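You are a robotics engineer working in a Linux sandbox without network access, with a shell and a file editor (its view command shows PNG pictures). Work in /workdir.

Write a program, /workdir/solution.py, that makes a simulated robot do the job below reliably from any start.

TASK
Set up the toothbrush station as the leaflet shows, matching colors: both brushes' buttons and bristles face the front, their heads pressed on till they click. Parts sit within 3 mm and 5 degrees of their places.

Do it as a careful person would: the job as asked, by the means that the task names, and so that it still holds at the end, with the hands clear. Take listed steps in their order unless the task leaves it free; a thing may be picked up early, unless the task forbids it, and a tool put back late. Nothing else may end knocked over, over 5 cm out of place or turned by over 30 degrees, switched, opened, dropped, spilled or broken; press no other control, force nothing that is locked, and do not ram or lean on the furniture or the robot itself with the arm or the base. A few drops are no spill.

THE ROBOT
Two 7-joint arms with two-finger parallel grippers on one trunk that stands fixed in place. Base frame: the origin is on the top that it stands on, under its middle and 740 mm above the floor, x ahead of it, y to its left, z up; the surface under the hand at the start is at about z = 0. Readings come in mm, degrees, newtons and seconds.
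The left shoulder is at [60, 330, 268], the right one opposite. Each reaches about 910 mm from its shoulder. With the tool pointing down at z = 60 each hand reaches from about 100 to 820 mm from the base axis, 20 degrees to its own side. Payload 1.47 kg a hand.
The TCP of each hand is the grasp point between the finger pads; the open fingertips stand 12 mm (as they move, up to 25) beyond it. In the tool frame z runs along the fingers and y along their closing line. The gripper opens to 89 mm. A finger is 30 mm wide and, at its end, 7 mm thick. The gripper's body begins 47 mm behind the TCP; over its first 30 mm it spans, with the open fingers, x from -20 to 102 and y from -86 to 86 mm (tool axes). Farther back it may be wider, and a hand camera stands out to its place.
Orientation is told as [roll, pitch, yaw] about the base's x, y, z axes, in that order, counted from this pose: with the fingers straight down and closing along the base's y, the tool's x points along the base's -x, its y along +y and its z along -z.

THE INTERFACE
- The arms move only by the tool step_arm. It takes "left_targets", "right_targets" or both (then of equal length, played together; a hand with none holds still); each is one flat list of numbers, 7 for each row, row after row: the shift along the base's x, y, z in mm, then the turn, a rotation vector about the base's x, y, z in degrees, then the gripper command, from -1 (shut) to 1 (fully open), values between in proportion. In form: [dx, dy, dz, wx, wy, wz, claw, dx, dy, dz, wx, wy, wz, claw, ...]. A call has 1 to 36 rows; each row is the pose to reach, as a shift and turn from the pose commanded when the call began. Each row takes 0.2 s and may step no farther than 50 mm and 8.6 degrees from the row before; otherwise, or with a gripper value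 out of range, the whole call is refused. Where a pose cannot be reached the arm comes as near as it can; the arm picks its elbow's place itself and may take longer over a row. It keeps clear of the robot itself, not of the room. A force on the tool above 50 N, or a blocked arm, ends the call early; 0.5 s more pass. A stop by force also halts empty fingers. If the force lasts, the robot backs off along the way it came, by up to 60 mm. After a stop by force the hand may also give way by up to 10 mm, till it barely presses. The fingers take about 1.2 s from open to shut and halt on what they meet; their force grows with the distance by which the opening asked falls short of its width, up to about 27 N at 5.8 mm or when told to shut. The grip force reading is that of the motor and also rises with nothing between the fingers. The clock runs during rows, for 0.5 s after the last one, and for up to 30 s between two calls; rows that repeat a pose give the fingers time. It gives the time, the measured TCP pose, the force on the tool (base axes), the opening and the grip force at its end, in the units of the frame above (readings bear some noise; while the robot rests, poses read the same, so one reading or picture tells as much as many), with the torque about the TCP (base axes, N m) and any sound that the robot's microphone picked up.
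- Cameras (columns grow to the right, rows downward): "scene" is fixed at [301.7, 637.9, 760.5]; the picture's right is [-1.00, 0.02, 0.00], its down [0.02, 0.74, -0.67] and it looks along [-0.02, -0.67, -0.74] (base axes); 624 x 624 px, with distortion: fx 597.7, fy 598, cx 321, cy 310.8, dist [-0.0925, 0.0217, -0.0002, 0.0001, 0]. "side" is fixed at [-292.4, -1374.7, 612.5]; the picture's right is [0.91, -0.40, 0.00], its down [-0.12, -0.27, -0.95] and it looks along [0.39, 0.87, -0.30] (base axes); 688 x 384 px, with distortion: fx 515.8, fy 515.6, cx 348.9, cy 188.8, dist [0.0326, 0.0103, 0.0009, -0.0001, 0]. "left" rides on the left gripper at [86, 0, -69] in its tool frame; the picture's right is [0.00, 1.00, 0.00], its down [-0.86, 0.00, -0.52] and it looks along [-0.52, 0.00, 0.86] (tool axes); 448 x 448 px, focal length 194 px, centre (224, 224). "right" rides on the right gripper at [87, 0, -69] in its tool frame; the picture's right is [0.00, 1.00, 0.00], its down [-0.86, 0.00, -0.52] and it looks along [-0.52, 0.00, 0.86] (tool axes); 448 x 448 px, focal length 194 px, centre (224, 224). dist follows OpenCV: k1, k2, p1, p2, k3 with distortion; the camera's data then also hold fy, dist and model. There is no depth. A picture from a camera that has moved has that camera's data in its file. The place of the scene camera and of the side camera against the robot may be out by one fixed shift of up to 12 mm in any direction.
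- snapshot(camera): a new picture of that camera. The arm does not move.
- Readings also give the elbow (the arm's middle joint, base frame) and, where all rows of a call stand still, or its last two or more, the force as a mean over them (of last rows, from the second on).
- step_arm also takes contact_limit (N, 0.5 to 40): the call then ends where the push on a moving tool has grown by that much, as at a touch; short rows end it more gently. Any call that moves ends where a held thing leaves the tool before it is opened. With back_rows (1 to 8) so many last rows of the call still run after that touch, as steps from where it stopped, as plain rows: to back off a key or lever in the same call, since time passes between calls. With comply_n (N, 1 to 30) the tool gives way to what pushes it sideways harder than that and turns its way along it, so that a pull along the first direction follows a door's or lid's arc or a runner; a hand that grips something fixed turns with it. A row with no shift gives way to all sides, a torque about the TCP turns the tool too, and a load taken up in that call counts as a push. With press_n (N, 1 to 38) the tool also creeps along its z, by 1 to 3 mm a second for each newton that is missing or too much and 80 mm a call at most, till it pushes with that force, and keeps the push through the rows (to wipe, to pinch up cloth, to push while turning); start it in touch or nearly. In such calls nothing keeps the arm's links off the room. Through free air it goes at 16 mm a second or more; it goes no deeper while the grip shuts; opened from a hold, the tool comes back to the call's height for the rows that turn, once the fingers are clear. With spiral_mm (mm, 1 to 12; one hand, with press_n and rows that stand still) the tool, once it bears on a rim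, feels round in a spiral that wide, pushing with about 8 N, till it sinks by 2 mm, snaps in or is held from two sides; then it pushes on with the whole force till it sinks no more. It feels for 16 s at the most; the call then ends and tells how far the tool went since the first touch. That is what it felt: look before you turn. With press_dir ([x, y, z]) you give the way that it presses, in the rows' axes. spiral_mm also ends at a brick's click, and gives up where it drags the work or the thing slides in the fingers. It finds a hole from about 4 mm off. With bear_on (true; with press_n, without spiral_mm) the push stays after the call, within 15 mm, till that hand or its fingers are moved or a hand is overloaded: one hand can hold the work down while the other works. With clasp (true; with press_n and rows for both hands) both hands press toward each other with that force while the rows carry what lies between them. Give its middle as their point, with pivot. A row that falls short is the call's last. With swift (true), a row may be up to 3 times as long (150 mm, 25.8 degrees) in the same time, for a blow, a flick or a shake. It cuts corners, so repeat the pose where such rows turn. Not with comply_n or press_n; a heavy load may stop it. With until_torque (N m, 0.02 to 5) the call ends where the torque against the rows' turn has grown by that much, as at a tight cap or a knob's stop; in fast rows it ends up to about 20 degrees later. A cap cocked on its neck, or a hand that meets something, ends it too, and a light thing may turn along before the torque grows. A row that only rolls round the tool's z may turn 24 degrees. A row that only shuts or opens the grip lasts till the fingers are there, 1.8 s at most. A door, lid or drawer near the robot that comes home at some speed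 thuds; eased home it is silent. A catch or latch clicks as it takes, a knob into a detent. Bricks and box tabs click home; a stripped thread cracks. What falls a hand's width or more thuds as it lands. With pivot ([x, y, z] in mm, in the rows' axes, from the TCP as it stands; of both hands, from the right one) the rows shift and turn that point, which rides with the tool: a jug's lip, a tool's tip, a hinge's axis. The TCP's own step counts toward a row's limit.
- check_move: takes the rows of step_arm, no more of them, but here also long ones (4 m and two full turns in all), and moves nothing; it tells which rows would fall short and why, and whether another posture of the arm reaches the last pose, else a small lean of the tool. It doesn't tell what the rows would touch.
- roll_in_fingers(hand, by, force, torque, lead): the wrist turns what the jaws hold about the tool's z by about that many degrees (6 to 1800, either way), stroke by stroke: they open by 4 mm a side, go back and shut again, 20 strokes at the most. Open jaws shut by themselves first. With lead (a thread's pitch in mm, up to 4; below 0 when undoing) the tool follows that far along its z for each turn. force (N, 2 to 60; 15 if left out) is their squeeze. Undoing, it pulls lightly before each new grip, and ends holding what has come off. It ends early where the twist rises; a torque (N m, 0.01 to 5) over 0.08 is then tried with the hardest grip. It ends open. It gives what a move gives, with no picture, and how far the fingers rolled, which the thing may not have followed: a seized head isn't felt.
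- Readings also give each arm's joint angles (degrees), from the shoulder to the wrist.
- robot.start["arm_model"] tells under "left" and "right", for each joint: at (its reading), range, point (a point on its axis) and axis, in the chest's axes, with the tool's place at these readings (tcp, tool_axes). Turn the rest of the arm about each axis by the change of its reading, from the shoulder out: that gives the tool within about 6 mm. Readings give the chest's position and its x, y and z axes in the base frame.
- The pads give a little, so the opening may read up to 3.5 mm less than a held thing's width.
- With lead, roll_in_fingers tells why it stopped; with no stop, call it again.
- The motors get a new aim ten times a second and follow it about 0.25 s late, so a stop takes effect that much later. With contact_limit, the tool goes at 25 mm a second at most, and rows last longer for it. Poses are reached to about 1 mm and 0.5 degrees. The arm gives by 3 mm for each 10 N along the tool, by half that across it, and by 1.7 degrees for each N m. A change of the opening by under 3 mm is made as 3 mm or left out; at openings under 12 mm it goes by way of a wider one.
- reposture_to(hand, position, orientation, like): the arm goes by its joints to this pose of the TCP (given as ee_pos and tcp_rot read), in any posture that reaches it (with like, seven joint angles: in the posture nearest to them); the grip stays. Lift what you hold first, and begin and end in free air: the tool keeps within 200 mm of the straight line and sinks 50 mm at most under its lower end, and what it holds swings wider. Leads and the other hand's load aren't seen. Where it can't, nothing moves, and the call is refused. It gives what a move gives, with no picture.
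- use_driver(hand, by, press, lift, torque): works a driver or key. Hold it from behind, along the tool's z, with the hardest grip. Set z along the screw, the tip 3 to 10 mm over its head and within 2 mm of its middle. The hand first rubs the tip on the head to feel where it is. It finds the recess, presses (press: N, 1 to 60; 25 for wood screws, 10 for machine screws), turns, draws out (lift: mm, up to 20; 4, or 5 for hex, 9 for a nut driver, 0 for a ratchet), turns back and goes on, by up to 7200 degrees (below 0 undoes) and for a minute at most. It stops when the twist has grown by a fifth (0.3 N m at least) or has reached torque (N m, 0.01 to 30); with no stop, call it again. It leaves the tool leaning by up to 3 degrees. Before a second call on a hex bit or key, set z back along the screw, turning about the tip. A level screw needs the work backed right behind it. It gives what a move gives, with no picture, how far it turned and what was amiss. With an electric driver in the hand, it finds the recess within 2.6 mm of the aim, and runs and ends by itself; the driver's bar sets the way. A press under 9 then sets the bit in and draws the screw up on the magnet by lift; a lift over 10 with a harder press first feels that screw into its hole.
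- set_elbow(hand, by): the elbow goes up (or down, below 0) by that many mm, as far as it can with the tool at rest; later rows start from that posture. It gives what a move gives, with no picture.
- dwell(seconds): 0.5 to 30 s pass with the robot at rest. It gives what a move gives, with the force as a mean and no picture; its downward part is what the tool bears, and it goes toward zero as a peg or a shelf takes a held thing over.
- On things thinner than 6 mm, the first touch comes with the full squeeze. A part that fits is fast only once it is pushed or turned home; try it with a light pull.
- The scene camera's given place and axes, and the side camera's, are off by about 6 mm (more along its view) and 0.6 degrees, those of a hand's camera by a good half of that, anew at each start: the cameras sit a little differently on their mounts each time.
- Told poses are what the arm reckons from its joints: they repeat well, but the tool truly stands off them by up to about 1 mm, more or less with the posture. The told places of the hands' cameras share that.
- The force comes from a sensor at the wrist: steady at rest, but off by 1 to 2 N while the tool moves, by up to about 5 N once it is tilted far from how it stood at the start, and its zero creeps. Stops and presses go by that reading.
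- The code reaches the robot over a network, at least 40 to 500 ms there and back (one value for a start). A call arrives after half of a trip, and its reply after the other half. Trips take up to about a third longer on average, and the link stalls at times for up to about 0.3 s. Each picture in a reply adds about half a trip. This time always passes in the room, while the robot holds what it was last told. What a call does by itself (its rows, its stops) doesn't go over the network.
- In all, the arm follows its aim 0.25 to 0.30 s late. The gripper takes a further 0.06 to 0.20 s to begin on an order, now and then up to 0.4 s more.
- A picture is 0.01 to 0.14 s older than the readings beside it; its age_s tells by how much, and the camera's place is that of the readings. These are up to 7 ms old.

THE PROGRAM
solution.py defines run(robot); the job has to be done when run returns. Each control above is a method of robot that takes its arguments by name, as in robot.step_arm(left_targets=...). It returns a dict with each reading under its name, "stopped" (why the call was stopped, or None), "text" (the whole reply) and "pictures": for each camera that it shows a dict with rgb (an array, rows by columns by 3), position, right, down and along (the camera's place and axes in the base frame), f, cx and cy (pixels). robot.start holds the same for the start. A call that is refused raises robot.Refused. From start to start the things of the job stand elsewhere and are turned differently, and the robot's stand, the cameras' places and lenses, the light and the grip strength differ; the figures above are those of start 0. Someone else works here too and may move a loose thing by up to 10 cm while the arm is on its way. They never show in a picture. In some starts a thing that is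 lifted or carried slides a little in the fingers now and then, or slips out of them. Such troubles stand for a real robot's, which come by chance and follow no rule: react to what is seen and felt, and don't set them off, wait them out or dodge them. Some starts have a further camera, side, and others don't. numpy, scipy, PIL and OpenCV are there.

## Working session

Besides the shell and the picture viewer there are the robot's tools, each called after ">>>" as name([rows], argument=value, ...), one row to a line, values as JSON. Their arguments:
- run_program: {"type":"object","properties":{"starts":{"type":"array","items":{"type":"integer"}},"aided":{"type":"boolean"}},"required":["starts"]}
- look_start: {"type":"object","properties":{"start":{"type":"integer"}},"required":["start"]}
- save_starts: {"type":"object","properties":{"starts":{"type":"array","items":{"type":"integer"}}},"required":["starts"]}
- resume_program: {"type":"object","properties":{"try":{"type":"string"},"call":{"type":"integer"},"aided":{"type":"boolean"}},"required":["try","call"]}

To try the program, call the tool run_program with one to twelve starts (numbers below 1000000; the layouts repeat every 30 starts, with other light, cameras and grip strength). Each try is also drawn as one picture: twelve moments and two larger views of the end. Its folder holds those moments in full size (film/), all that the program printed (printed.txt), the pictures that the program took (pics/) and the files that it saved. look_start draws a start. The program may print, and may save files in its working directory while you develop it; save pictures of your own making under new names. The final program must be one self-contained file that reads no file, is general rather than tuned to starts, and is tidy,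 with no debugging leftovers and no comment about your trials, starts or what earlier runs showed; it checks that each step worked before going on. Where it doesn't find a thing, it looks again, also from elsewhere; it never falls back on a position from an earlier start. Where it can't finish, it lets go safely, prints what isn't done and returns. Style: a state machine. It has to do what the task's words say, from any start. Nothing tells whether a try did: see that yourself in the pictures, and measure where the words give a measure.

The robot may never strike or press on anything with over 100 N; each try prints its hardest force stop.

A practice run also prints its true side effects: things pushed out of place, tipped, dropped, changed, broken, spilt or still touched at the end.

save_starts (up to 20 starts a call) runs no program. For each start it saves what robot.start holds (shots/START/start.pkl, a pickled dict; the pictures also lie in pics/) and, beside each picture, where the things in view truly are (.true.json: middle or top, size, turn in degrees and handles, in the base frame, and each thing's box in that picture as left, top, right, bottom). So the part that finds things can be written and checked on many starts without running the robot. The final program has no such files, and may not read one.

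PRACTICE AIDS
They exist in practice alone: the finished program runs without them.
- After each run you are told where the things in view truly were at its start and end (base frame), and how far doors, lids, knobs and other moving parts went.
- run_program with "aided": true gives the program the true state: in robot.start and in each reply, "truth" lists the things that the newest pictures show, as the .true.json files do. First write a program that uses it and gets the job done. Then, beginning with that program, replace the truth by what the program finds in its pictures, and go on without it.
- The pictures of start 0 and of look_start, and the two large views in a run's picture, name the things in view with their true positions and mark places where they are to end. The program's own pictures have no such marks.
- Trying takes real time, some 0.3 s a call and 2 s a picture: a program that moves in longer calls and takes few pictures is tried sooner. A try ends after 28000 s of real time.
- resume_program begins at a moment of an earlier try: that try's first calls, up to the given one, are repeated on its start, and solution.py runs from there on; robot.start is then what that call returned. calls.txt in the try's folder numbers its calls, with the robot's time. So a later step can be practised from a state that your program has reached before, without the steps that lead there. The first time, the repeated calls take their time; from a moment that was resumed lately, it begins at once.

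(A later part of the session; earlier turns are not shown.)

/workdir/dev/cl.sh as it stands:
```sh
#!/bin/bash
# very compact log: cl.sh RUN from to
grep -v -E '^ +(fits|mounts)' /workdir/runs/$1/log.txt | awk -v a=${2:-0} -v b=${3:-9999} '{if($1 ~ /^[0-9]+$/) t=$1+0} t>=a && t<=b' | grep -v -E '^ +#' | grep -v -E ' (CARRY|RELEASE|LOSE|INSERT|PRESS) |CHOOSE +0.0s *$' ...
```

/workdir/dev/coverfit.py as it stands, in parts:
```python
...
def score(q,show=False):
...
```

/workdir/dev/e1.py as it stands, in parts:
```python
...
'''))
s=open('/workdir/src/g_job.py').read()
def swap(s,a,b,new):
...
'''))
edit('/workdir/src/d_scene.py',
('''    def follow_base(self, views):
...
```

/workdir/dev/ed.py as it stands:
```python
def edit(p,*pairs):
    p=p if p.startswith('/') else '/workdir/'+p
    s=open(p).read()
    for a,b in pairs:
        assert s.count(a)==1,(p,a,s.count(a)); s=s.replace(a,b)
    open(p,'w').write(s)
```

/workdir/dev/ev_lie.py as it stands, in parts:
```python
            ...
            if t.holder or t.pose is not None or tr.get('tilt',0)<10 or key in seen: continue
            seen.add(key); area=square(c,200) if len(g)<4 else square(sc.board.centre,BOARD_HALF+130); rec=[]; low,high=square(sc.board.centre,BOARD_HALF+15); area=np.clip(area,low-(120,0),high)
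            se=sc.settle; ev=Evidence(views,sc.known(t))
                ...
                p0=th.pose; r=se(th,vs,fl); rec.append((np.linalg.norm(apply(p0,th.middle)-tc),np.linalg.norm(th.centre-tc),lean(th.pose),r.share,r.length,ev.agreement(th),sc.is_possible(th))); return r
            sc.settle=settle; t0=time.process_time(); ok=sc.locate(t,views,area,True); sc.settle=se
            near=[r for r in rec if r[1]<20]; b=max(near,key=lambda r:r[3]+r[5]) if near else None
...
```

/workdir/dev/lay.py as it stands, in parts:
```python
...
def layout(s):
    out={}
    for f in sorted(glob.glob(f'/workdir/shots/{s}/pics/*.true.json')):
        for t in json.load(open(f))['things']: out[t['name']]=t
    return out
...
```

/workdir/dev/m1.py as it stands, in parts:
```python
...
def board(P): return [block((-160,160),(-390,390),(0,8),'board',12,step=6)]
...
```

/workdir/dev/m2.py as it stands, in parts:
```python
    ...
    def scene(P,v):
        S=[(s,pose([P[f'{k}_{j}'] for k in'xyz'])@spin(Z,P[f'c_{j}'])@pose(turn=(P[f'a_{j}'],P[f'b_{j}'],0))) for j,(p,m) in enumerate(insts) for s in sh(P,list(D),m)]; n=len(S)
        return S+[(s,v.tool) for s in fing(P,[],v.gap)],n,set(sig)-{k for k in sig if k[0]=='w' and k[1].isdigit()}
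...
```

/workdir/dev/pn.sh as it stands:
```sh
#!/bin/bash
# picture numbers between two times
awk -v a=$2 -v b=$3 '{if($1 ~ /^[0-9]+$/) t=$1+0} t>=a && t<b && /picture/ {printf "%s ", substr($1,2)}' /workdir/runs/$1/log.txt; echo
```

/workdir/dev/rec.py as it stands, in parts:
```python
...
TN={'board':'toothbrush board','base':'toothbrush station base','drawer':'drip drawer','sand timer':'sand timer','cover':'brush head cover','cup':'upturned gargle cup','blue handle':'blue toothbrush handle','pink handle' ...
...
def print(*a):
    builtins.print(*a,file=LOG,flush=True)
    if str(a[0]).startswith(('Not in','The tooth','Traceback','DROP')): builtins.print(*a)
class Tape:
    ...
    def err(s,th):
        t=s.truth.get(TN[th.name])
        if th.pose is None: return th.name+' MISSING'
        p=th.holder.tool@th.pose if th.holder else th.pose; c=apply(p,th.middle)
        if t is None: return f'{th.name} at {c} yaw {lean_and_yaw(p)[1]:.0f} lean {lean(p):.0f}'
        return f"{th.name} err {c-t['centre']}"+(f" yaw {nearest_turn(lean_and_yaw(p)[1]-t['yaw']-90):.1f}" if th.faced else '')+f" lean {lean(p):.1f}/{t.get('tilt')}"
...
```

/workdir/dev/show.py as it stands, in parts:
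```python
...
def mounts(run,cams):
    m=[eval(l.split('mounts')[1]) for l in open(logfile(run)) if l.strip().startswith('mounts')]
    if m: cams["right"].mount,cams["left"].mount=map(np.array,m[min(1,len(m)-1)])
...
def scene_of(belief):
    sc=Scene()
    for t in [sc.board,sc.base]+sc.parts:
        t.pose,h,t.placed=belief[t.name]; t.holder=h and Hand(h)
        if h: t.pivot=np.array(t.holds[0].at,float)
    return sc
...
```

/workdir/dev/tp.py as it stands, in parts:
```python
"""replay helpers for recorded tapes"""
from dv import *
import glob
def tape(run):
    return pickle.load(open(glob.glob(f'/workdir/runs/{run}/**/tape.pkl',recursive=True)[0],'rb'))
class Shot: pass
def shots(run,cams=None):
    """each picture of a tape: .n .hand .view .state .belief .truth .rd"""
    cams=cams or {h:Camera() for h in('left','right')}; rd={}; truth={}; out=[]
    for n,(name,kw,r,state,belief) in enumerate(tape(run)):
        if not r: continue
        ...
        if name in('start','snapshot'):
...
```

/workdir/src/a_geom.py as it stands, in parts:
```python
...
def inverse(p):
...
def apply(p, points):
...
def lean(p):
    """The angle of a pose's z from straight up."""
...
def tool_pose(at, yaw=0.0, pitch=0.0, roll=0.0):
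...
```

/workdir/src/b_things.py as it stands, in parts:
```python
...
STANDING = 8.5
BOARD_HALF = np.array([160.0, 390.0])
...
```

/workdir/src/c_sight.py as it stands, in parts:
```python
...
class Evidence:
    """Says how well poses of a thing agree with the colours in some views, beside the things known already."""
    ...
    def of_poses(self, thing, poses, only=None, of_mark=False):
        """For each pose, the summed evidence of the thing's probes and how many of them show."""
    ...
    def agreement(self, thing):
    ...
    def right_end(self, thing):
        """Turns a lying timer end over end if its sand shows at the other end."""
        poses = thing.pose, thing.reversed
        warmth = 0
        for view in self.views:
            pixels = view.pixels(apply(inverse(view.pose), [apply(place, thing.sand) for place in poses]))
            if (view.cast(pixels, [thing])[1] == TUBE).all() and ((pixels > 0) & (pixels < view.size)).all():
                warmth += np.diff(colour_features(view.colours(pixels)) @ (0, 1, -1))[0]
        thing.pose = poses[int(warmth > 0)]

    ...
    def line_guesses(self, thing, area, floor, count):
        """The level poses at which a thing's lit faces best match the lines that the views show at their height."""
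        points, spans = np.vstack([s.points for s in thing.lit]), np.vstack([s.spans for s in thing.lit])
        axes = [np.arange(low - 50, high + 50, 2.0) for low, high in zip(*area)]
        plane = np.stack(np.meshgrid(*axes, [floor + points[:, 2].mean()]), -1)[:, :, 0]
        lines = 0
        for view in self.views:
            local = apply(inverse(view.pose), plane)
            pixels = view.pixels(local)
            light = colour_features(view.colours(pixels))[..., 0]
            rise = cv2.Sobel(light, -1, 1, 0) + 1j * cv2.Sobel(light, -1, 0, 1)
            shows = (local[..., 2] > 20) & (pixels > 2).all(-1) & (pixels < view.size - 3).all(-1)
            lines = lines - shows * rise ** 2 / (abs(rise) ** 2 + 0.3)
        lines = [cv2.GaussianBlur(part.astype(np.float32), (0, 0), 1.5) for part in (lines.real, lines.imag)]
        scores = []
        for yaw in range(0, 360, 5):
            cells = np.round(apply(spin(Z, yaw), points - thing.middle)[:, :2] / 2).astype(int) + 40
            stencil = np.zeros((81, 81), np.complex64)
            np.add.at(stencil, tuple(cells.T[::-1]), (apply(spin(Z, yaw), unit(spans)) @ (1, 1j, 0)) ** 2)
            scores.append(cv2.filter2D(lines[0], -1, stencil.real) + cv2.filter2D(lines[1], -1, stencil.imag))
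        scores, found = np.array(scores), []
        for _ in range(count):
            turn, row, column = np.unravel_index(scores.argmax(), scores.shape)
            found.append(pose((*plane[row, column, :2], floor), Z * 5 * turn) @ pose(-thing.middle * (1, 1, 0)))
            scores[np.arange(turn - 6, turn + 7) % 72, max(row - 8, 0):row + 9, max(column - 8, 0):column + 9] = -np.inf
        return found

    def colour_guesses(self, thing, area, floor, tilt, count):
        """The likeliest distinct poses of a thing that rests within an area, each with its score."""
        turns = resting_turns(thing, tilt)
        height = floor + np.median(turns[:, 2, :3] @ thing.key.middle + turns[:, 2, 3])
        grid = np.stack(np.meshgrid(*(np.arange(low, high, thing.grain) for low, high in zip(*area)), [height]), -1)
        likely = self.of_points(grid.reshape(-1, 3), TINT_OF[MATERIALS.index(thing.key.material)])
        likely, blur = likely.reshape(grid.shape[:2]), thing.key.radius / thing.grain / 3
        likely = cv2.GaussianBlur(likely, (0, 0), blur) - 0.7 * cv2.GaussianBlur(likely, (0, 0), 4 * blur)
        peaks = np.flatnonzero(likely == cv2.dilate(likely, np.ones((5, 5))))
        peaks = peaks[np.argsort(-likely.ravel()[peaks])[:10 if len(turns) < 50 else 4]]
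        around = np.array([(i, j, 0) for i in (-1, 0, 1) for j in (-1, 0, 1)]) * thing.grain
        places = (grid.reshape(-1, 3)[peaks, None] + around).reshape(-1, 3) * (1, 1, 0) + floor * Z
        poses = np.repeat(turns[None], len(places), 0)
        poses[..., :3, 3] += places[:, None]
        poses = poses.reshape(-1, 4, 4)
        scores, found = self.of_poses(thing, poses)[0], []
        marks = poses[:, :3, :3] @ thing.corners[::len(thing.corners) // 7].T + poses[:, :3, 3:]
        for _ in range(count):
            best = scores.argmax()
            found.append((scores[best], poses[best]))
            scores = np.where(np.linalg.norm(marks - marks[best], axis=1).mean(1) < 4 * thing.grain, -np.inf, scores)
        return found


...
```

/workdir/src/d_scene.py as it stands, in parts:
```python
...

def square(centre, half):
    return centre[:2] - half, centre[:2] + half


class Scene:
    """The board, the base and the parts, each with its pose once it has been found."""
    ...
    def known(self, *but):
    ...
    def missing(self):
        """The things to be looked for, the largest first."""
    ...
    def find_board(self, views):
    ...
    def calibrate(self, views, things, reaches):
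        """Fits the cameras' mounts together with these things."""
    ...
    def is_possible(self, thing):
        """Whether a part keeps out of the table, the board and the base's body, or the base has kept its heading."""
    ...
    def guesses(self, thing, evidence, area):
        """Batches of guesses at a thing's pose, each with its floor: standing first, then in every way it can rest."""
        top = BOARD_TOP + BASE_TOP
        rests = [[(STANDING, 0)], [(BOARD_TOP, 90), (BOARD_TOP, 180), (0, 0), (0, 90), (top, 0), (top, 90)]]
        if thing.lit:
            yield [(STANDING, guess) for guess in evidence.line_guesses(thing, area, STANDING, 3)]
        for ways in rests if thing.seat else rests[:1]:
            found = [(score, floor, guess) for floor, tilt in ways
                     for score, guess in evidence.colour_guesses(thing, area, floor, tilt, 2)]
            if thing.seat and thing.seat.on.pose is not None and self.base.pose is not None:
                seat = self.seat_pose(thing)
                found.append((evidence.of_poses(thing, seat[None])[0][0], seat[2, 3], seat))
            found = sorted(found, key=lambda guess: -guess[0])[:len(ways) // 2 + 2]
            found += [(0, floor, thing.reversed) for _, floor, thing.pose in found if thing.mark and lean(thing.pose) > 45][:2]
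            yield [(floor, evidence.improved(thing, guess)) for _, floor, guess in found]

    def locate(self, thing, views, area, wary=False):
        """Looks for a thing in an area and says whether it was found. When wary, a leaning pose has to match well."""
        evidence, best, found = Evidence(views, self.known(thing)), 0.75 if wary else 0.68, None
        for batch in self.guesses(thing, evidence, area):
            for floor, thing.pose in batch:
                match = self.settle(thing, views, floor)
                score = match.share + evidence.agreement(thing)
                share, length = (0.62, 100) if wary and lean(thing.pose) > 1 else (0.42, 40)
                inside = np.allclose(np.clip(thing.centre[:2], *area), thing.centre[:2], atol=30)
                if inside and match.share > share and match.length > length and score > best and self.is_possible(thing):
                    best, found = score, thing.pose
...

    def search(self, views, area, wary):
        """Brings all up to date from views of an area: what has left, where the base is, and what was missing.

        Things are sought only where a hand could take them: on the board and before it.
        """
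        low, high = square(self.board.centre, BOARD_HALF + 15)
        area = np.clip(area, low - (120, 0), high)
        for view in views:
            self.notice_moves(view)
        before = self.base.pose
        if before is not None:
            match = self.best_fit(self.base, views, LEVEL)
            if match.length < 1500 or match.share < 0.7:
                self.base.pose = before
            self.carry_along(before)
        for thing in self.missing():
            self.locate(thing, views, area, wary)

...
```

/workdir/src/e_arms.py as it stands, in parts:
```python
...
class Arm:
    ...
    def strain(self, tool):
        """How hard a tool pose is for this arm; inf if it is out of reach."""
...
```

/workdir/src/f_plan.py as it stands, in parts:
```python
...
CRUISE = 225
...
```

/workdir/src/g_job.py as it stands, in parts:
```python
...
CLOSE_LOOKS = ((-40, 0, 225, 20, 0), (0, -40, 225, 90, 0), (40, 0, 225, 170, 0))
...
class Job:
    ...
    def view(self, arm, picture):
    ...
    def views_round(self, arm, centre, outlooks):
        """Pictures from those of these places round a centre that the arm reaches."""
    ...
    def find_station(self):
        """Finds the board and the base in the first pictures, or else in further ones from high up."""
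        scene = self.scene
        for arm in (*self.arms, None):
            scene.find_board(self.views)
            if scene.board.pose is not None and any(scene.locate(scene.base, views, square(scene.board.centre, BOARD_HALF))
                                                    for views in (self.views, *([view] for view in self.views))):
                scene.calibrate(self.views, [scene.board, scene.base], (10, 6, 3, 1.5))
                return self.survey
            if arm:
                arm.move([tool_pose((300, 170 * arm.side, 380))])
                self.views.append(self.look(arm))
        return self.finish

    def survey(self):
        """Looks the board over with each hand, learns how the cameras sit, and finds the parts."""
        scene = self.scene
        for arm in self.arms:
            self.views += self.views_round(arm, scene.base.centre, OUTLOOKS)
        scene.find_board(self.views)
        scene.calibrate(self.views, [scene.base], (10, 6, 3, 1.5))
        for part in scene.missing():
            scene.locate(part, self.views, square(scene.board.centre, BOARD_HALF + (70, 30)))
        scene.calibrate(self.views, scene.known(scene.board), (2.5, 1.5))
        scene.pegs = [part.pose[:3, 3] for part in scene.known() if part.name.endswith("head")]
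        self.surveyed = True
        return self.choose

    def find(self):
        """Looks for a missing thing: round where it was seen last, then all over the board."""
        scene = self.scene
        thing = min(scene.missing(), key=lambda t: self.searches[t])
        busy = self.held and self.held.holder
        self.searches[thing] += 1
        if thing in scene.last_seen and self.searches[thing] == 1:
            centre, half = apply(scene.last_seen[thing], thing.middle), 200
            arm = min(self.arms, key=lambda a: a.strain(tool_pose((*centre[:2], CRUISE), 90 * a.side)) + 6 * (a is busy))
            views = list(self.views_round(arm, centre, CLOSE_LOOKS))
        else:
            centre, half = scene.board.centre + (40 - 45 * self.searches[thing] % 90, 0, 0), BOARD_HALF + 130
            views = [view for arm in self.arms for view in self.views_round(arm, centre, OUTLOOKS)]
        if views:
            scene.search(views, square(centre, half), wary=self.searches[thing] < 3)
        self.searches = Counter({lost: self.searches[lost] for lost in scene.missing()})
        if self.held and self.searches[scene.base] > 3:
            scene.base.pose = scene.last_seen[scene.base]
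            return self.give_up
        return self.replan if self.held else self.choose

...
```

```bash
cd /workdir/dev; export OMP_NUM_THREADS=1; cat > p.py <<'EOF'
from ed import edit
edit('src/c_sight.py',
('''        scores, found = self.of_poses(thing, poses)[0], []
''','''        scores, found = self.of_poses(thing, poses)[0] + 100 * likely.ravel()[peaks].repeat(len(around) * len(turns)), []
'''),
('''        """The likeliest distinct poses of a thing that rests within an area, each with its score."""
''','''        """The likeliest distinct poses of a thing that rests within an area, each with its score.

        A patch of the right colour counts for more the better it stands out from what is round it.
        """
'''))
edit('src/d_scene.py',
('''                found.append((evidence.of_poses(thing, seat[None])[0][0], seat[2, 3], seat))
''','''                found += [(np.inf, seat[2, 3], seat)] * int(evidence.of_poses(thing, seat[None])[0][0] > 0)
'''))
EOF
python p.py; cat > ev_survey.py <<'EOF'
"""replays the survey of recorded runs"""
from show import *
for run in sys.argv[1:]:
    S,cams=shots(run); first=[s for s in S if s.n==0 or s.state=='find_station']; sv=[s for s in S if s.state=='survey']; sc=Scene(); t0=time.process_time(); V=[s.view for s in first]
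    sc.find_board(V); any(sc.locate(sc.base,vs,square(sc.board.centre,BOARD_HALF)) for vs in (V,*([v] for v in V))); sc.calibrate(V,[sc.board,sc.base],(10,6,3,1.5)); V+=[s.view for s in sv]
    sc.find_board(V); sc.calibrate(V,[sc.base],(10,6,3,1.5))
    for p in sc.missing(): sc.locate(p,V,square(sc.board.centre,BOARD_HALF+(70,30)))
    sc.calibrate(V,sc.known(sc.board),(2.5,1.5)); L=sv[-1].truth; out=[]
    for t in [sc.base]+sc.parts:
        if t.pose is None: out.append(t.name+' MISSING'); continue
        e=err(t,L)
        if e is not None and (abs(e[:3]).max()>2 or abs(e[3])>5 or abs(e[4])>3 or t.mark and not t.mark_seen): out.append(f'{t.name} {e} {t.mark_seen}')
    print(run,len(V),'%.0fs'%(time.process_time()-t0),out,flush=True)
EOF
(python ev_lie.py 026_start61 026_start65 026_start68 | cut -c1-130;  python ev_survey.py 026_start61 026_start65 026_start68 021_start10 021_start12 021_start21 ) > /tmp/a.txt 2>&1 & python ev_survey.py 024_start62 024_start67 024_start72 024_start78 021_start29 021_start42 021_start59 019_start51 020_start0 > /tmp/b.txt 2>&1; wait; cat /tmp/a.txt /tmp/b.txt
```

```text
start61 #74 3 sand timer [469.  13.  36.] 117 in FOUND [ 0.2 -0.4 -0.3] lean 62 | near 0.5 lean 62 0.72/503 0.68 True 0.7s
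start61 #208 8 sand timer [469.  13.  36.] 117 in FOUND [ 0.2 -0.7 -0.1] lean 63 | near 0.7 lean 63 0.73/959 0.64 True 1.4s
start61 #268 3 blue head [298. -73.  16.] 85 in FOUND [ 1.3 -2.4  2.2] lean 86 | near 3.5 lean 86 0.82/312 0.43 True 1.0s
start61 #293 8 blue head [298. -73.  16.] 85 in FOUND [ 1.2 -0.4  1.1] lean 85 | near 1.7 lean 85 0.89/1265 0.58 True 2.6s
start65 #100 3 sand timer [379. 100.  20.] 90 in FOUND [-1.1  0.5 -0.5] lean 89 | near 1.3 lean 89 0.70/578 0.60 True 0.7s
start65 #125 8 sand timer [379. 100.  20.] 90 in FOUND [-0.1  0.9 -1.6] lean 90 | near 1.8 lean 90 0.77/770 0.65 True 1.4s
start65 #225 3 green head [ 426. -160.   41.] 90 in FOUND [-0.5  1.5  0.5] lean 90 | near 1.6 lean 90 0.92/427 0.31 True 0.9s
start65 #243 2 green head [ 215. -163.   17.] 94 in FOUND [-0.1  0.8 -1.3] lean 94 | near 1.5 lean 94 0.90/256 0.58 True 0.6s
start65 #361 3 blue handle [359. 261.  22.] 90 in FOUND [0.3 0.5 1. ] lean 90 | near 1.2 lean 90 0.87/584 0.70 True 1.0s
start68 #104 3 sand timer [473. -86.  41.] 128 in FOUND [ 0.9 -0.2 -0.6] lean 126 | near 1.1 lean 126 0.76/401 0.66 True 0.6s
start68 #163 3 yellow head [ 295. -224.   17.] 85 in FOUND [ 0.4 -0.4  0.1] lean 84 | near 0.6 lean 84 0.90/388 0.47 True 0.9s
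start68 #210 8 yellow head [ 295. -224.   17.] 85 in FOUND [ 0.9 -0.2  1.1] lean 84 | near 1.5 lean 84 0.92/755 0.54 True 2.0s
start68 #259 3 yellow head [ 274. -241.   18.] 85 in FOUND [ 0.2 -0.8 -0.6] lean 86 | near 1.1 lean 86 0.94/400 0.63 True 1.0s
026_start61 10 12s []
026_start65 10 14s ['drawer MISSING', 'blue head [-0.4  0.3 -2.4 -0.   0.1] True', 'pink head [ 0.   0.6 -2.5 -1.4  0.1] True']
026_start68 10 15s ['drawer MISSING']
Traceback (most recent call last):
  File "/workdir/dev/ev_survey.py", line 4, in <module>
    S,cams=shots(run); first=[s for s in S if s.n==0 or s.state=='find_station']; sv=[s for s in S if s.state=='survey']; sc=Scene(); t0=time.process_time(); V=[s.view for s in first]
           ~~~~~^^^^^
  File "/workdir/dev/tp.py", line 10, in shots
    for n,(name,kw,r,state,belief) in enumerate(tape(run)):
                                                ~~~~^^^^^
  File "/workdir/dev/tp.py", line 5, in tape
    return pickle.load(open(glob.glob(f'/workdir/runs/{run}/**/tape.pkl',recursive=True)[0],'rb'))
                            ~~~~~~~~~~~~~~~~~~~~~~~~~~~~~~~~~~~~~~~~~~~~~~~~~~~~~~~~~~~~^^^
IndexError: list index out of range
024_start62 10 11s []
024_start67 10 12s []
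024_start72 10 12s []
024_start78 10 12s []
Traceback (most recent call last):
  File "/workdir/dev/ev_survey.py", line 4, in <module>
    S,cams=shots(run); first=[s for s in S if s.n==0 or s.state=='find_station']; sv=[s for s in S if s.state=='survey']; sc=Scene(); t0=time.process_time(); V=[s.view for s in first]
           ~~~~~^^^^^
  File "/workdir/dev/tp.py", line 10, in shots
    for n,(name,kw,r,state,belief) in enumerate(tape(run)):
                                                ~~~~^^^^^
  File "/workdir/dev/tp.py", line 5, in tape
    return pickle.load(open(glob.glob(f'/workdir/runs/{run}/**/tape.pkl',recursive=True)[0],'rb'))
                            ~~~~~~~~~~~~~~~~~~~~~~~~~~~~~~~~~~~~~~~~~~~~~~~~~~~~~~~~~~~~^^^
IndexError: list index out of range
```

```bash
cd /workdir/dev; export OMP_NUM_THREADS=1; grep -m1 -A4 SURVEY ../runs/026_start65/log.txt ../runs/026_start68/log.txt | cut -c1-150; ls ../runs/*/tape.pkl ../runs/*/*/tape.pkl 2>/dev/null | cut -d/ -f3 | tr '\n' ' '; cat > t24.py <<'EOF'
from show import *
for run in sys.argv[1:]:
    S,cams=shots(run); first=[s for s in S if s.n==0 or s.state=='find_station']; sv=[s for s in S if s.state=='survey']; sc=Scene(); t0=time.process_time(); V=[s.view for s in first]
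    sc.find_board(V); any(sc.locate(sc.base,vs,square(sc.board.centre,BOARD_HALF)) for vs in (V,*([v] for v in V))); sc.calibrate(V,[sc.board,sc.base],(10,6,3,1.5)); V+=[s.view for s in sv]
    sc.find_board(V); sc.calibrate(V,[sc.base],(10,6,3,1.5)); tc=np.array(sv[-1].truth[TN['drawer']]['centre']); print(sv[-1].truth[TN['drawer']])
    for p in sc.missing():
        se=sc.settle; ev=Evidence(V,sc.known(p))
        def settle(th,vs,fl):
            p0=th.pose; r=se(th,vs,fl); print('   guess off %.0f -> %.1f lean %.0f share %.2f/%.0f agree %.2f %s'%(np.linalg.norm(apply(p0,th.middle)-tc),np.linalg.norm(th.centre-tc),lean(th.pose),r.share,r.length,ev.agreement(th),sc.is_possible(th))); return r
        if p.name=='drawer': sc.settle=settle
        sc.locate(p,V,square(sc.board.centre,BOARD_HALF+(70,30)))
        if p.name=='drawer': break
EOF
python t24.py 026_start65 > /tmp/a.txt & python t24.py 026_start68; wait; cat /tmp/a.txt
```

```text
../runs/026_start65/log.txt:   36   228 SURVEY    13.1s 
../runs/026_start65/log.txt-        board err [-0.1  1.2 -7.4] yaw 0.0 lean 0.0/0
../runs/026_start65/log.txt-        base err [-0.1  0.9 -0.6] yaw 0.0 lean 0.2/0
../runs/026_start65/log.txt-        drawer MISSING
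../runs/026_start65/log.txt-        sand timer err [-0.3  1.2  0.1] lean 0.1/0
--
../runs/026_start68/log.txt:   37   230 SURVEY    15.5s 
../runs/026_start68/log.txt-        board err [-0.4  0.3 -6.1] yaw 0.1 lean 0.2/0
../runs/026_start68/log.txt-        base err [-0.1  0.6  0.1] yaw 0.1 lean 0.3/0
../runs/026_start68/log.txt-        drawer MISSING
../runs/026_start68/log.txt-        sand timer err [-0.3  1.2  0.3] lean 0.0/0
015_start0 015_start9 016_start0 016_start9 017_start0 017_start9 018_start0 019_start32 019_start37 019_start48 019_start51 024_start62 024_start67 024_start72 024_start78 025_start33 025_start39 025_start43 025_start47 026_start61 026_start65 026_start68 026_start74 {'name': 'drip drawer', 'centre': [158.0, 109.0, 14.0], 'size': [100.0, 96.0, 19.0], 'yaw': 102.0, 'tilt': 6, 'foot_top_z': [0.0, 28.0]}
   guess off 579 -> 580.9 lean 18 share 0.27/832 agree -0.04 False
   guess off 595 -> 624.4 lean 8 share 0.45/766 agree -0.11 False
   guess off 310 -> 310.9 lean 10 share 0.23/1497 agree -0.51 False
   guess off 166 -> 172.0 lean 27 share 0.10/5752 agree 0.07 True
   guess off 146 -> 140.7 lean 31 share 0.12/5972 agree 0.06 True
   guess off 177 -> 177.0 lean 5 share 0.01/3920 agree -0.01 False
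   guess off 183 -> 176.4 lean 15 share 0.04/4848 agree -0.02 False
   guess off 272 -> 271.5 lean 84 share 0.18/2141 agree -0.02 False
   guess off 268 -> 271.5 lean 92 share 0.19/1408 agree 0.02 False
   guess off 266 -> 265.3 lean 9 share 0.14/4640 agree 0.00 True
{'name': 'drip drawer', 'centre': [168.0, 108.0, 15.0], 'size': [100.0, 96.0, 19.0], 'yaw': 121.0, 'tilt': 5, 'foot_top_z': [0.0, 31.0]}
   guess off 504 -> 514.3 lean 5 share 0.33/2169 agree -0.01 False
   guess off 521 -> 533.1 lean 3 share 0.48/1899 agree -0.14 False
   guess off 526 -> 540.8 lean 8 share 0.32/1629 agree 0.00 False
   guess off 350 -> 343.3 lean 21 share 0.30/550 agree 0.07 False
   guess off 201 -> 197.5 lean 29 share 0.07/5298 agree 0.05 True
   guess off 191 -> 196.0 lean 4 share 0.18/4788 agree 0.06 True
   guess off 167 -> 161.0 lean 11 share 0.12/4952 agree 0.05 True
   guess off 260 -> 261.6 lean 93 share 0.17/1381 agree 0.02 False
   guess off 256 -> 260.7 lean 93 share 0.10/1281 agree 0.03 False
   guess off 347 -> 344.6 lean 170 share 0.32/525 agree 0.04 True
```

```bash
cd /workdir/dev; export OMP_NUM_THREADS=1; cat > t25.py <<'EOF'
from show import *
print([(s,layout(s)[TN['drawer']]['centre'],layout(s)[TN['drawer']].get('tilt')) for s in range(30) if layout(s)[TN['drawer']].get('tilt',0)>1])
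for run in sys.argv[1:]:
    S,cams=shots(run); mounts(run,cams); n=max(s.n for s in S if s.state=='survey'); V=[s.view for s in S if s.n<=n]; s=next(s for s in S if s.n>n); sc=scene_of(s.belief); th=sc.parts[0]; tc=np.array(s.truth[TN['drawer']]['centre'])
    for known in ([sc.board,sc.base],sc.known(th)):
      ev=Evidence(V,known)
      for fl in (8.5,4.5):
        print(run,len(known),fl,[(int(np.linalg.norm(apply(g,th.middle)-tc)),*apply(g,th.middle)[:2].round().astype(int).tolist()) for g in ev.line_guesses(th,square(sc.board.centre,BOARD_HALF+(70,30)),fl,8)])
      break
EOF
python t25.py 026_start65 026_start68 026_start74; ./cl.sh 026_start65 36 130 | head -20;  ./cl.sh 026_start68 36 130 | head
```

```text
[(0, [138.0, 132.0, 17.0], 7), (1, [195.0, 191.0, 18.0], 8), (5, [168.0, 108.0, 15.0], 5), (8, [158.0, 109.0, 14.0], 6), (10, [139.0, 170.0, 17.0], 7), (11, [187.0, 247.0, 16.0], 7), (12, [190.0, 229.0, 17.0], 9), (14, [166.0, 174.0, 15.0], 6), (16, [171.0, 123.0, 15.0], 6), (21, [193.0, 98.0, 17.0], 9), (22, [121.0, 194.0, 15.0], 5), (23, [177.0, 134.0, 16.0], 7), (25, [159.0, 155.0, 15.0], 5), (27, [186.0, 171.0, 16.0], 7), (28, [192.0, 200.0, 17.0], 7), (29, [166.0, 194.0, 15.0], 5)]
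026_start65 2 8.5 [(505, 582, -183), (521, 602, -181), (528, 580, -223), (495, 582, -165), (545, 600, -225), (514, 580, -201), (511, 602, -163), (531, 602, -199)]
026_start65 2 4.5 [(509, 586, -183), (530, 584, -221), (525, 606, -183), (499, 586, -165), (548, 604, -225), (2, 170, 107), (518, 584, -201), (515, 606, -165)]
026_start68 2 8.5 [(578, 578, -290), (593, 598, -290), (309, 374, -114), (287, 374, -82), (555, 578, -256), (271, 376, -54), (379, 390, -192), (304, 396, -82)]
026_start68 2 4.5 [(581, 582, -290), (286, 372, -82), (309, 374, -114), (273, 372, -62), (353, 374, -172), (262, 372, -44), (364, 414, 368), (596, 602, -290)]
026_start74 2 8.5 [(4, 170, 171), (20, 184, 185), (475, 570, 427), (461, 570, 399), (261, 410, 77), (340, 404, 419), (270, 410, 55), (420, 554, 339)]
026_start74 2 4.5 [(3, 168, 171), (21, 184, 187), (342, 408, 417), (462, 570, 401), (361, 434, 417), (413, 502, 417), (397, 482, 417), (474, 572, 421)]bash: ./cl.sh: Permission denied
bash: ./cl.sh: Permission denied
```

```bash
cd /workdir/dev; export OMP_NUM_THREADS=1; cat > p.py <<'EOF'
from ed import edit
edit('src/c_sight.py',
('''        for view in self.views:
            local = apply(inverse(view.pose), plane)
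''','''        for view, (depth, _) in zip(self.views, self.layers):
            local = apply(inverse(view.pose), plane)
'''),
('''            lines = lines - shows * rise ** 2''','''            column, row = np.moveaxis((pixels * shows[..., None] + 0.5).astype(int) // self.STRIDE, -1, 0)
            shows &= depth[row, column] > np.linalg.norm(local, axis=-1)
            lines = lines - shows * rise ** 2'''))
EOF
python p.py; sed -i "s/square(sc.board.centre,BOARD_HALF+(70,30)),fl,8)/(sc.board.centre[:2]-BOARD_HALF-(90,0),sc.board.centre[:2]+BOARD_HALF-(50,0)),fl,6)/; s/^print(\[(s,layout.*$//; s/for fl in (8.5,4.5)/for fl in (8.5,4.5,1)/" t25.py; python t25.py 026_start65 026_start68 026_start74; python show.py 026_start68 $(bash pn.sh 026_start68 0 37) raw x1.1
```

```text
026_start65 2 8.5 [(402, 490, 349), (358, 434, 349), (5, 170, 103), (387, 472, 349), (22, 154, 91), (416, 508, 349)]
026_start65 2 4.5 [(2, 170, 107), (402, 490, 349), (358, 434, 349), (21, 152, 93), (416, 508, 349), (345, 416, 349)]
026_start65 2 1 [(5, 170, 107), (21, 152, 95), (361, 434, 353), (403, 488, 353), (343, 414, 347), (345, 370, -173)]
026_start68 2 8.5 [(409, 490, 348), (363, 432, 348), (394, 472, 348), (377, 450, 348), (350, 414, 348), (5, 158, 104)]
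026_start68 2 4.5 [(363, 432, 348), (408, 490, 348), (3, 156, 106), (350, 414, 348), (24, 136, 98), (353, 370, -174)]
026_start68 2 1 [(4, 160, 108), (367, 434, 352), (352, 372, -172), (376, 388, -190), (19, 140, 102), (365, 392, -172)]
026_start74 2 8.5 [(4, 170, 171), (20, 184, 185), (392, 490, 397), (330, 400, 409), (349, 436, 397), (346, 422, 409)]
026_start74 2 4.5 [(3, 168, 171), (21, 184, 187), (393, 490, 399), (347, 432, 399), (361, 450, 399), (408, 508, 399)]
026_start74 2 1 [(4, 168, 173), (20, 182, 187), (344, 428, 399), (394, 490, 401), (408, 508, 399), (331, 408, 401)]
```

View /tmp/m.png

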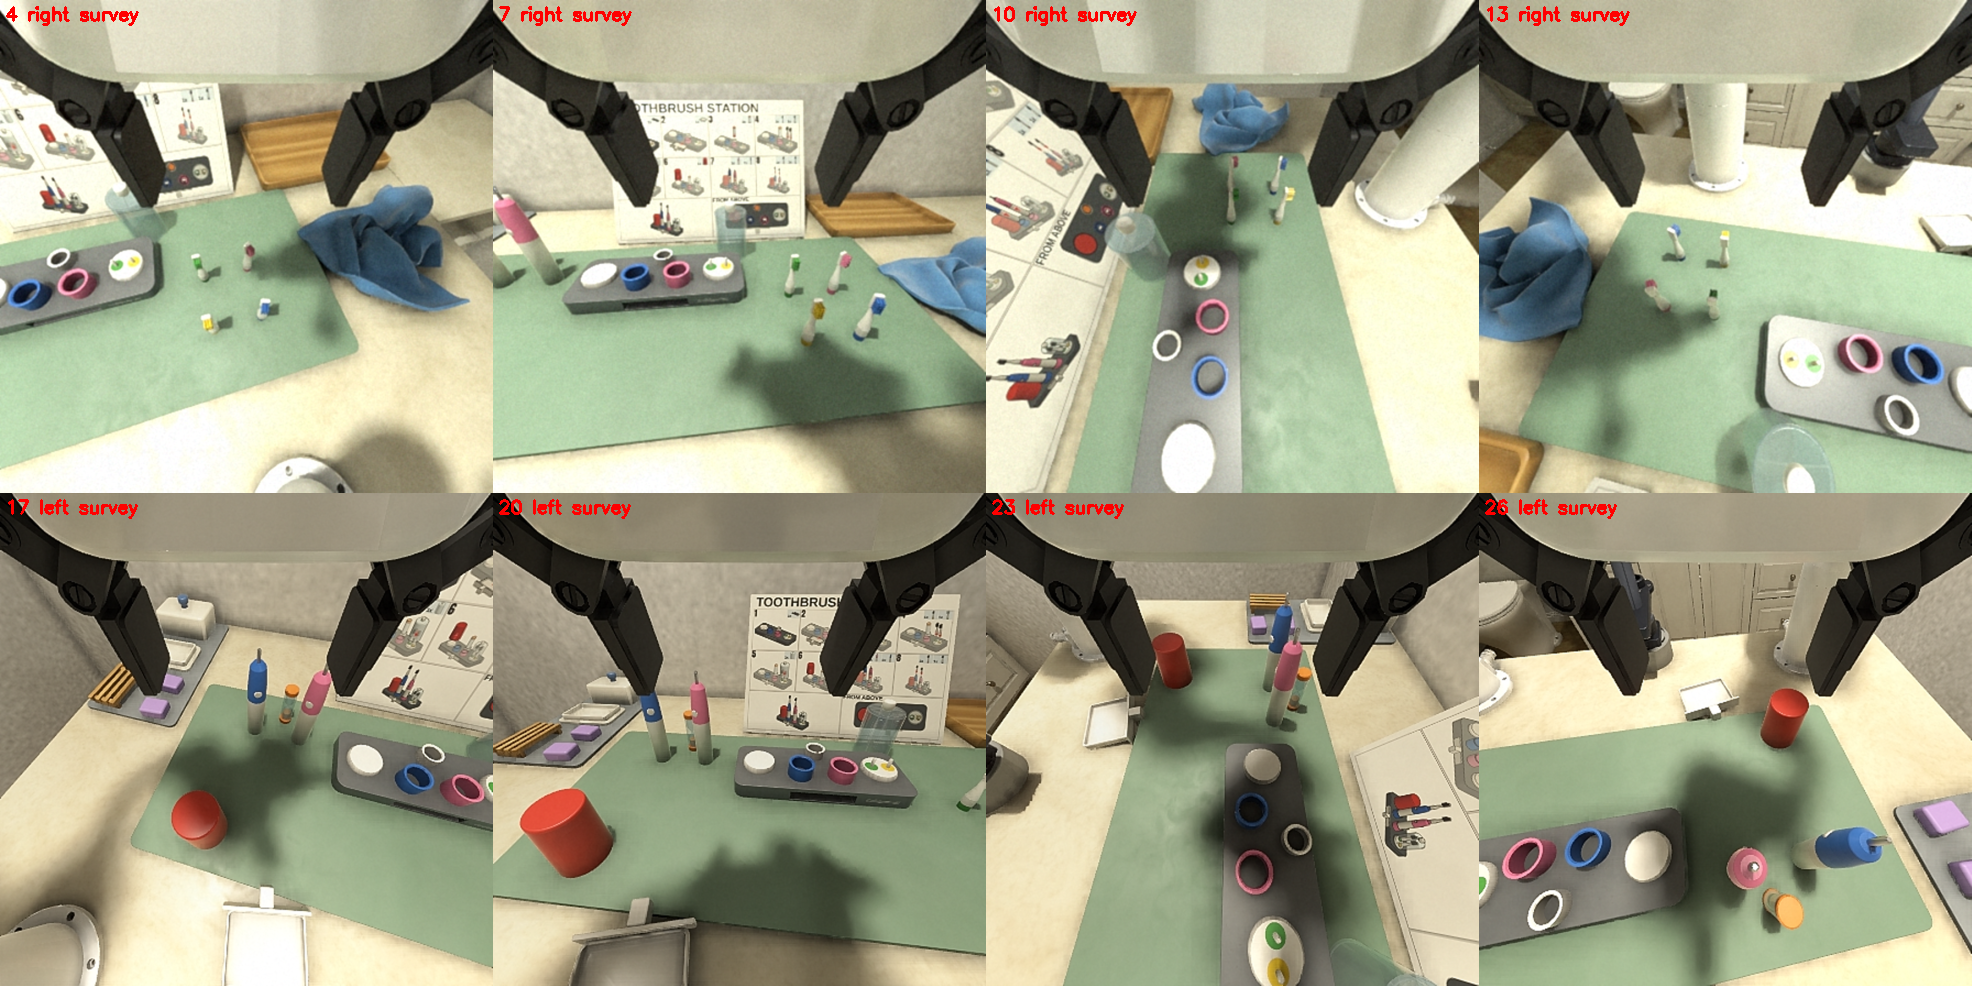

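```bash
cd /workdir/dev; export OMP_NUM_THREADS=1; cat > p.py <<'EOF'
from ed import edit
edit('src/c_sight.py',
('''        axes = [np.arange(low - 50, high + 50, 2.0) for low, high in zip(*area)]
''','''        axes = [np.arange(low - 20, high + 20, 2.0) for low, high in zip(*area)]
'''),
('''        scores, found = np.array(scores), []
''','''        scores, plane, found = np.array(scores)[:, 28:-28, 28:-28], plane[28:-28, 28:-28], []
'''))
edit('src/d_scene.py',
('''        if thing.lit:
            yield [(STANDING, guess) for guess in evidence.line_guesses(thing, area, STANDING, 3)]
''','''        for height in (STANDING / 2, STANDING, 0) if thing.lit else ():
            yield [(STANDING, guess) for guess in evidence.line_guesses(thing, area, height, 3)]
'''),
('''        """Brings all up to date from views of an area: what has left, where the base is, and what was missing.

        Things are sought only where a hand could take them: on the board and before it.
        """
        low, high = square(self.board.centre, BOARD_HALF + 15)
        area = np.clip(area, low - (120, 0), high)
''','''        """Brings all up to date from views round a place: what has left, where the base is, and what was missing."""
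'''),
("    def search(self, views, area, wary):","    def search(self, views, near, wary):"),
("            self.locate(thing, views, area, wary)","            self.locate(thing, views, near, wary)"),
('''    def locate(self, thing, views, area, wary=False):
        """Looks for a thing in an area and says whether it was found. When wary, a leaning pose has to match well."""
''','''    def area(self, near):
        """The corners of where a hand could take a thing, on the board and before it: all, or near one place."""
        low, high = self.board.centre[:2] - BOARD_HALF - (135, 15), self.board.centre[:2] + BOARD_HALF + 15
        if near is None:
            return low, high
        return np.clip(np.clip(near[:2], low, high) + [[-200], [200]], low, high)

    def locate(self, thing, views, near=None, wary=False):
        """Looks for a thing and says whether it was found. When wary, a leaning pose has to match well."""
        area = self.area(near)
'''),
('''def square(centre, half):
    return centre[:2] - half, centre[:2] + half


''',''))
edit('src/g_job.py',
('''            if scene.board.pose is not None and any(scene.locate(scene.base, views, square(scene.board.centre, BOARD_HALF))
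                                                    for views in (self.views, *([view] for view in self.views))):
''','''            choices = self.views, *([view] for view in self.views)
            if scene.board.pose is not None and any(scene.locate(scene.base, views) for views in choices):
'''),
("            scene.locate(part, self.views, square(scene.board.centre, BOARD_HALF + (70, 30)))","            scene.locate(part, self.views)"),
('''            centre, half = apply(scene.last_seen[thing], thing.middle), 200
            arm = min(self.arms, key=lambda a: a.strain(tool_pose((*centre[:2], CRUISE), 90 * a.side)) + 6 * (a is busy))
            views = list(self.views_round(arm, centre, CLOSE_LOOKS))
        else:
            centre, half = scene.board.centre + (40 - 45 * self.searches[thing] % 90, 0, 0), BOARD_HALF + 130
''','''            near = apply(scene.last_seen[thing], thing.middle)
            arm = min(self.arms, key=lambda a: a.strain(tool_pose((*near[:2], CRUISE), 90 * a.side)) + 6 * (a is busy))
            views = list(self.views_round(arm, near, CLOSE_LOOKS))
        else:
            near, centre = None, scene.board.centre + (40 - 45 * self.searches[thing] % 90, 0, 0)
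'''),
("            scene.search(views, square(centre, half), wary","            scene.search(views, near, wary"))
edit('dev/ev_survey.py',("sc.locate(sc.base,vs,square(sc.board.centre,BOARD_HALF))","sc.locate(sc.base,vs)"),("sc.locate(p,V,square(sc.board.centre,BOARD_HALF+(70,30)))","sc.locate(p,V)"))
edit('dev/ev_lie.py',("area=square(c,200) if len(g)<4 else square(sc.board.centre,BOARD_HALF+130); rec=[]; low,high=square(sc.board.centre,BOARD_HALF+15); area=np.clip(area,low-(120,0),high)","near=c if len(g)<4 else None; area=sc.area(near); rec=[]"),("sc.locate(t,views,area,True)","sc.locate(t,views,near,True)"))
EOF
python p.py; (python ev_survey.py 026_start61 026_start65 026_start68 026_start74 019_start32 019_start37 019_start48 018_start0 017_start9 016_start0) > /tmp/a.txt 2>&1 & python ev_survey.py 024_start62 024_start67 024_start72 024_start78 019_start51 025_start33 025_start39 025_start43 025_start47 > /tmp/b.txt 2>&1; wait; cat /tmp/a.txt /tmp/b.txt
```

```text
026_start61 10 12s []
026_start65 10 11s ['blue head [-0.3  0.3 -2.5 -0.   0.1] True', 'pink head [ 0.   0.6 -2.6 -1.4  0.1] True']
026_start68 10 11s []
026_start74 6 11s ['yellow head MISSING', 'green head [ 0.5 -0.  -0.4 -5.9  0.1] True', 'cover [1.7 4.3 3.  0.  2.3] False', 'blue head MISSING', 'pink head MISSING']
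019_start32 10 12s []
019_start37 10 12s []
019_start48 10 14s []
Traceback (most recent call last):
  File "/workdir/dev/ev_survey.py", line 8, in <module>
    sc.calibrate(V,sc.known(sc.board),(2.5,1.5)); L=sv[-1].truth; out=[]
                                                    ~~^^^^
IndexError: list index out of range
024_start62 10 11s []
024_start67 10 11s []
024_start72 10 12s []
024_start78 10 13s []
019_start51 10 11s []
025_start33 10 12s []
025_start39 10 12s []
025_start43 10 12s []
025_start47 10 11s []
```

```bash
cd /workdir/dev; export OMP_NUM_THREADS=1; grep -m1 -A12 SURVEY ../runs/026_start65/log.txt | grep head | cut -c1-150; python - <<'EOF'
from show import *
for s in range(30):
    L=layout(s); print(s,[L[TN[c+' head']]['centre'][2] for c in('yellow','green','blue','pink')],end='; ')
EOF
python mc.py 95 96 v 2>&1 | sed 's/base:.*pink head:[0-9.]*//' | cut -c1-170 | head -12;  python mc.py 18 19 v 2>&1 | sed 's/base:.*pink head:[0-9.]*//' | cut -c1-170 | head -24
```

```text
        yellow head err [-0.3  0.7 -1.4] yaw -0.6 lean 0.2/0
        green head err [-0.2  0.6 -1.5] yaw 0.6 lean 0.1/0
        blue head err [-0.4  0.3 -2.5] yaw -0.0 lean 0.1/0
        pink head err [ 0.   0.6 -2.5] yaw -1.5 lean 0.1/0
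0 [48.0, 48.0, 49.0, 49.0]; 1 [48.0, 48.0, 49.0, 49.0]; 2 [48.0, 48.0, 48.0, 48.0]; 3 [48.0, 48.0, 49.0, 49.0]; 4 [48.0, 48.0, 48.0, 48.0]; 5 [48.0, 48.0, 49.0, 49.0]; 6 [48.0, 48.0, 48.0, 48.0]; 7 [48.0, 48.0, 49.0, 49.0]; 8 [48.0, 48.0, 48.0, 48.0]; 9 [48.0, 48.0, 48.0, 48.0]; 10 [48.0, 48.0, 48.0, 48.0]; 11 [48.0, 48.0, 48.0, 48.0]; 12 [48.0, 48.0, 48.0, 48.0]; 13 [48.0, 48.0, 48.0, 48.0]; 14 [48.0, 48.0, 48.0, 48.0]; 15 [48.0, 48.0, 48.0, 48.0]; 16 [48.0, 48.0, 48.0, 48.0]; 17 [48.0, 48.0, 48.0, 48.0]; 18 [48.0, 48.0, 49.0, 49.0]; 19 [48.0, 48.0, 48.0, 48.0]; 20 [48.0, 48.0, 49.0, 49.0]; 21 [48.0, 48.0, 48.0, 49.0]; 22 [48.0, 48.0, 49.0, 49.0]; 23 [48.0, 48.0, 49.0, 49.0]; 24 [48.0, 48.0, 49.0, 49.0]; 25 [48.0, 48.0, 49.0, 49.0]; 26 [48.0, 48.0, 49.0, 49.0]; 27 [48.0, 48.0, 49.0, 49.0]; 28 [48.0, 48.0, 48.0, 48.0]; 29 [48.0, 48.0, 49.0, 49.0];     0 choose     0.0s 
   17 find       1.3s 
   22 choose     2.2s cup right hold z48 pick [-13.1 -27.  -25.9 101.1 603.2] place [ 52.   30.  -60.  111.4 433.8] open 70.5 rel 68.5 ASIDE
      MOCK FELL SHORT [306.7 207.5 449.9]
   27 approach   0.3s  | cup err [ 0.2 -0.5 -0.3] lean 0.0 spin 0.0
   32 recover    0.0s 
   32 choose     2.1s cup right hold z68 pick [ -13.1  -27.  -205.9  282.7  607.4] place [ 30.  -52.   30.   52.7 457.2] open 69.5 rel 67.5 ASIDE
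      MOCK FELL SHORT [295.5 194.3 449.9]
   38 approach   0.3s  | cup err [ 0.2 -0.5 -0.3] lean 0.0 spin 0.0
   43 recover    0.0s 
   43 choose     2.2s cup right hold z48 pick [-13.1 -27.  -25.9 101.1 603.2] place [ 52.   30.  -60.  111.4 433.8] open 70.5 rel 68.5 ASIDE
      MOCK FELL SHORT [306.5 207.4 450.3]
    0 choose     0.0s 
   17 find       1.3s 
   17 choose     1.2s cover right hold z72 pick [  1.2  30.2  -2.2   7.6 448.5] place [ -0.  -60.    0.    8.7 200.8] open 74 rel 72 ASIDE
   28 approach   0.3s  | cover err [0.4 0.  0.3] lean 0.3 spin -0.0
   33 grasp      0.0s 
   38 carry      0.1s 
   38 align      0.1s  | cover err [ 0.6 -0.1  0.1] lean 0.1 spin -0.0
   41 insert     0.0s 
      MOCK set down cover
      MOCK FELL SHORT [ 407.8 -299.9  121.5]
   44 release    0.0s 
      MOCK FELL SHORT [ 424.2 -299.9  149.5]
   45 recover    0.1s 
   45 choose     0.4s cover right hold z104 pick [  0.   -0.  -15.   19.1 360.2] place [ -0.1  -0.   -0.   25.2 326.9] open 34 rel 32 SEAT
   46 approach   0.1s  | cover err [ 0.7 -0.1 -0.6] lean 0.0 spin 0.0
   47 recover    0.1s 
   48 choose     0.4s cover right hold z104 pick [  0.   -0.  -15.   19.1 360.2] place [ -0.1  -0.   -0.   25.2 326.9] open 34 rel 32 SEAT
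   49 approach   0.1s  | cover err [ 0.7 -0.1 -0.6] lean 0.0 spin 0.0
   50 recover    0.1s 
   50 choose     0.4s cover right hold z72 pick [  0.   -0.  -15.   19.1 349.7] place [ -0.1  -0.   -0.   25.2 311.8] open 74 rel 72 SEAT
   52 approach   0.1s  | cover err [ 0.7 -0.1 -0.6] lean 0.0 spin 0.0
   53 recover    0.1s 
   53 choose     0.4s cover right hold z104 pick [  0.   -0.  -15.   19.1 360.2] place [ -0.1  -0.   -0.   25.2 326.9] open 34 rel 32 SEAT
   54 approach   0.0s  | cover err [ 0.7 -0.1 -0.6] lean 0.0 spin 0.0
```

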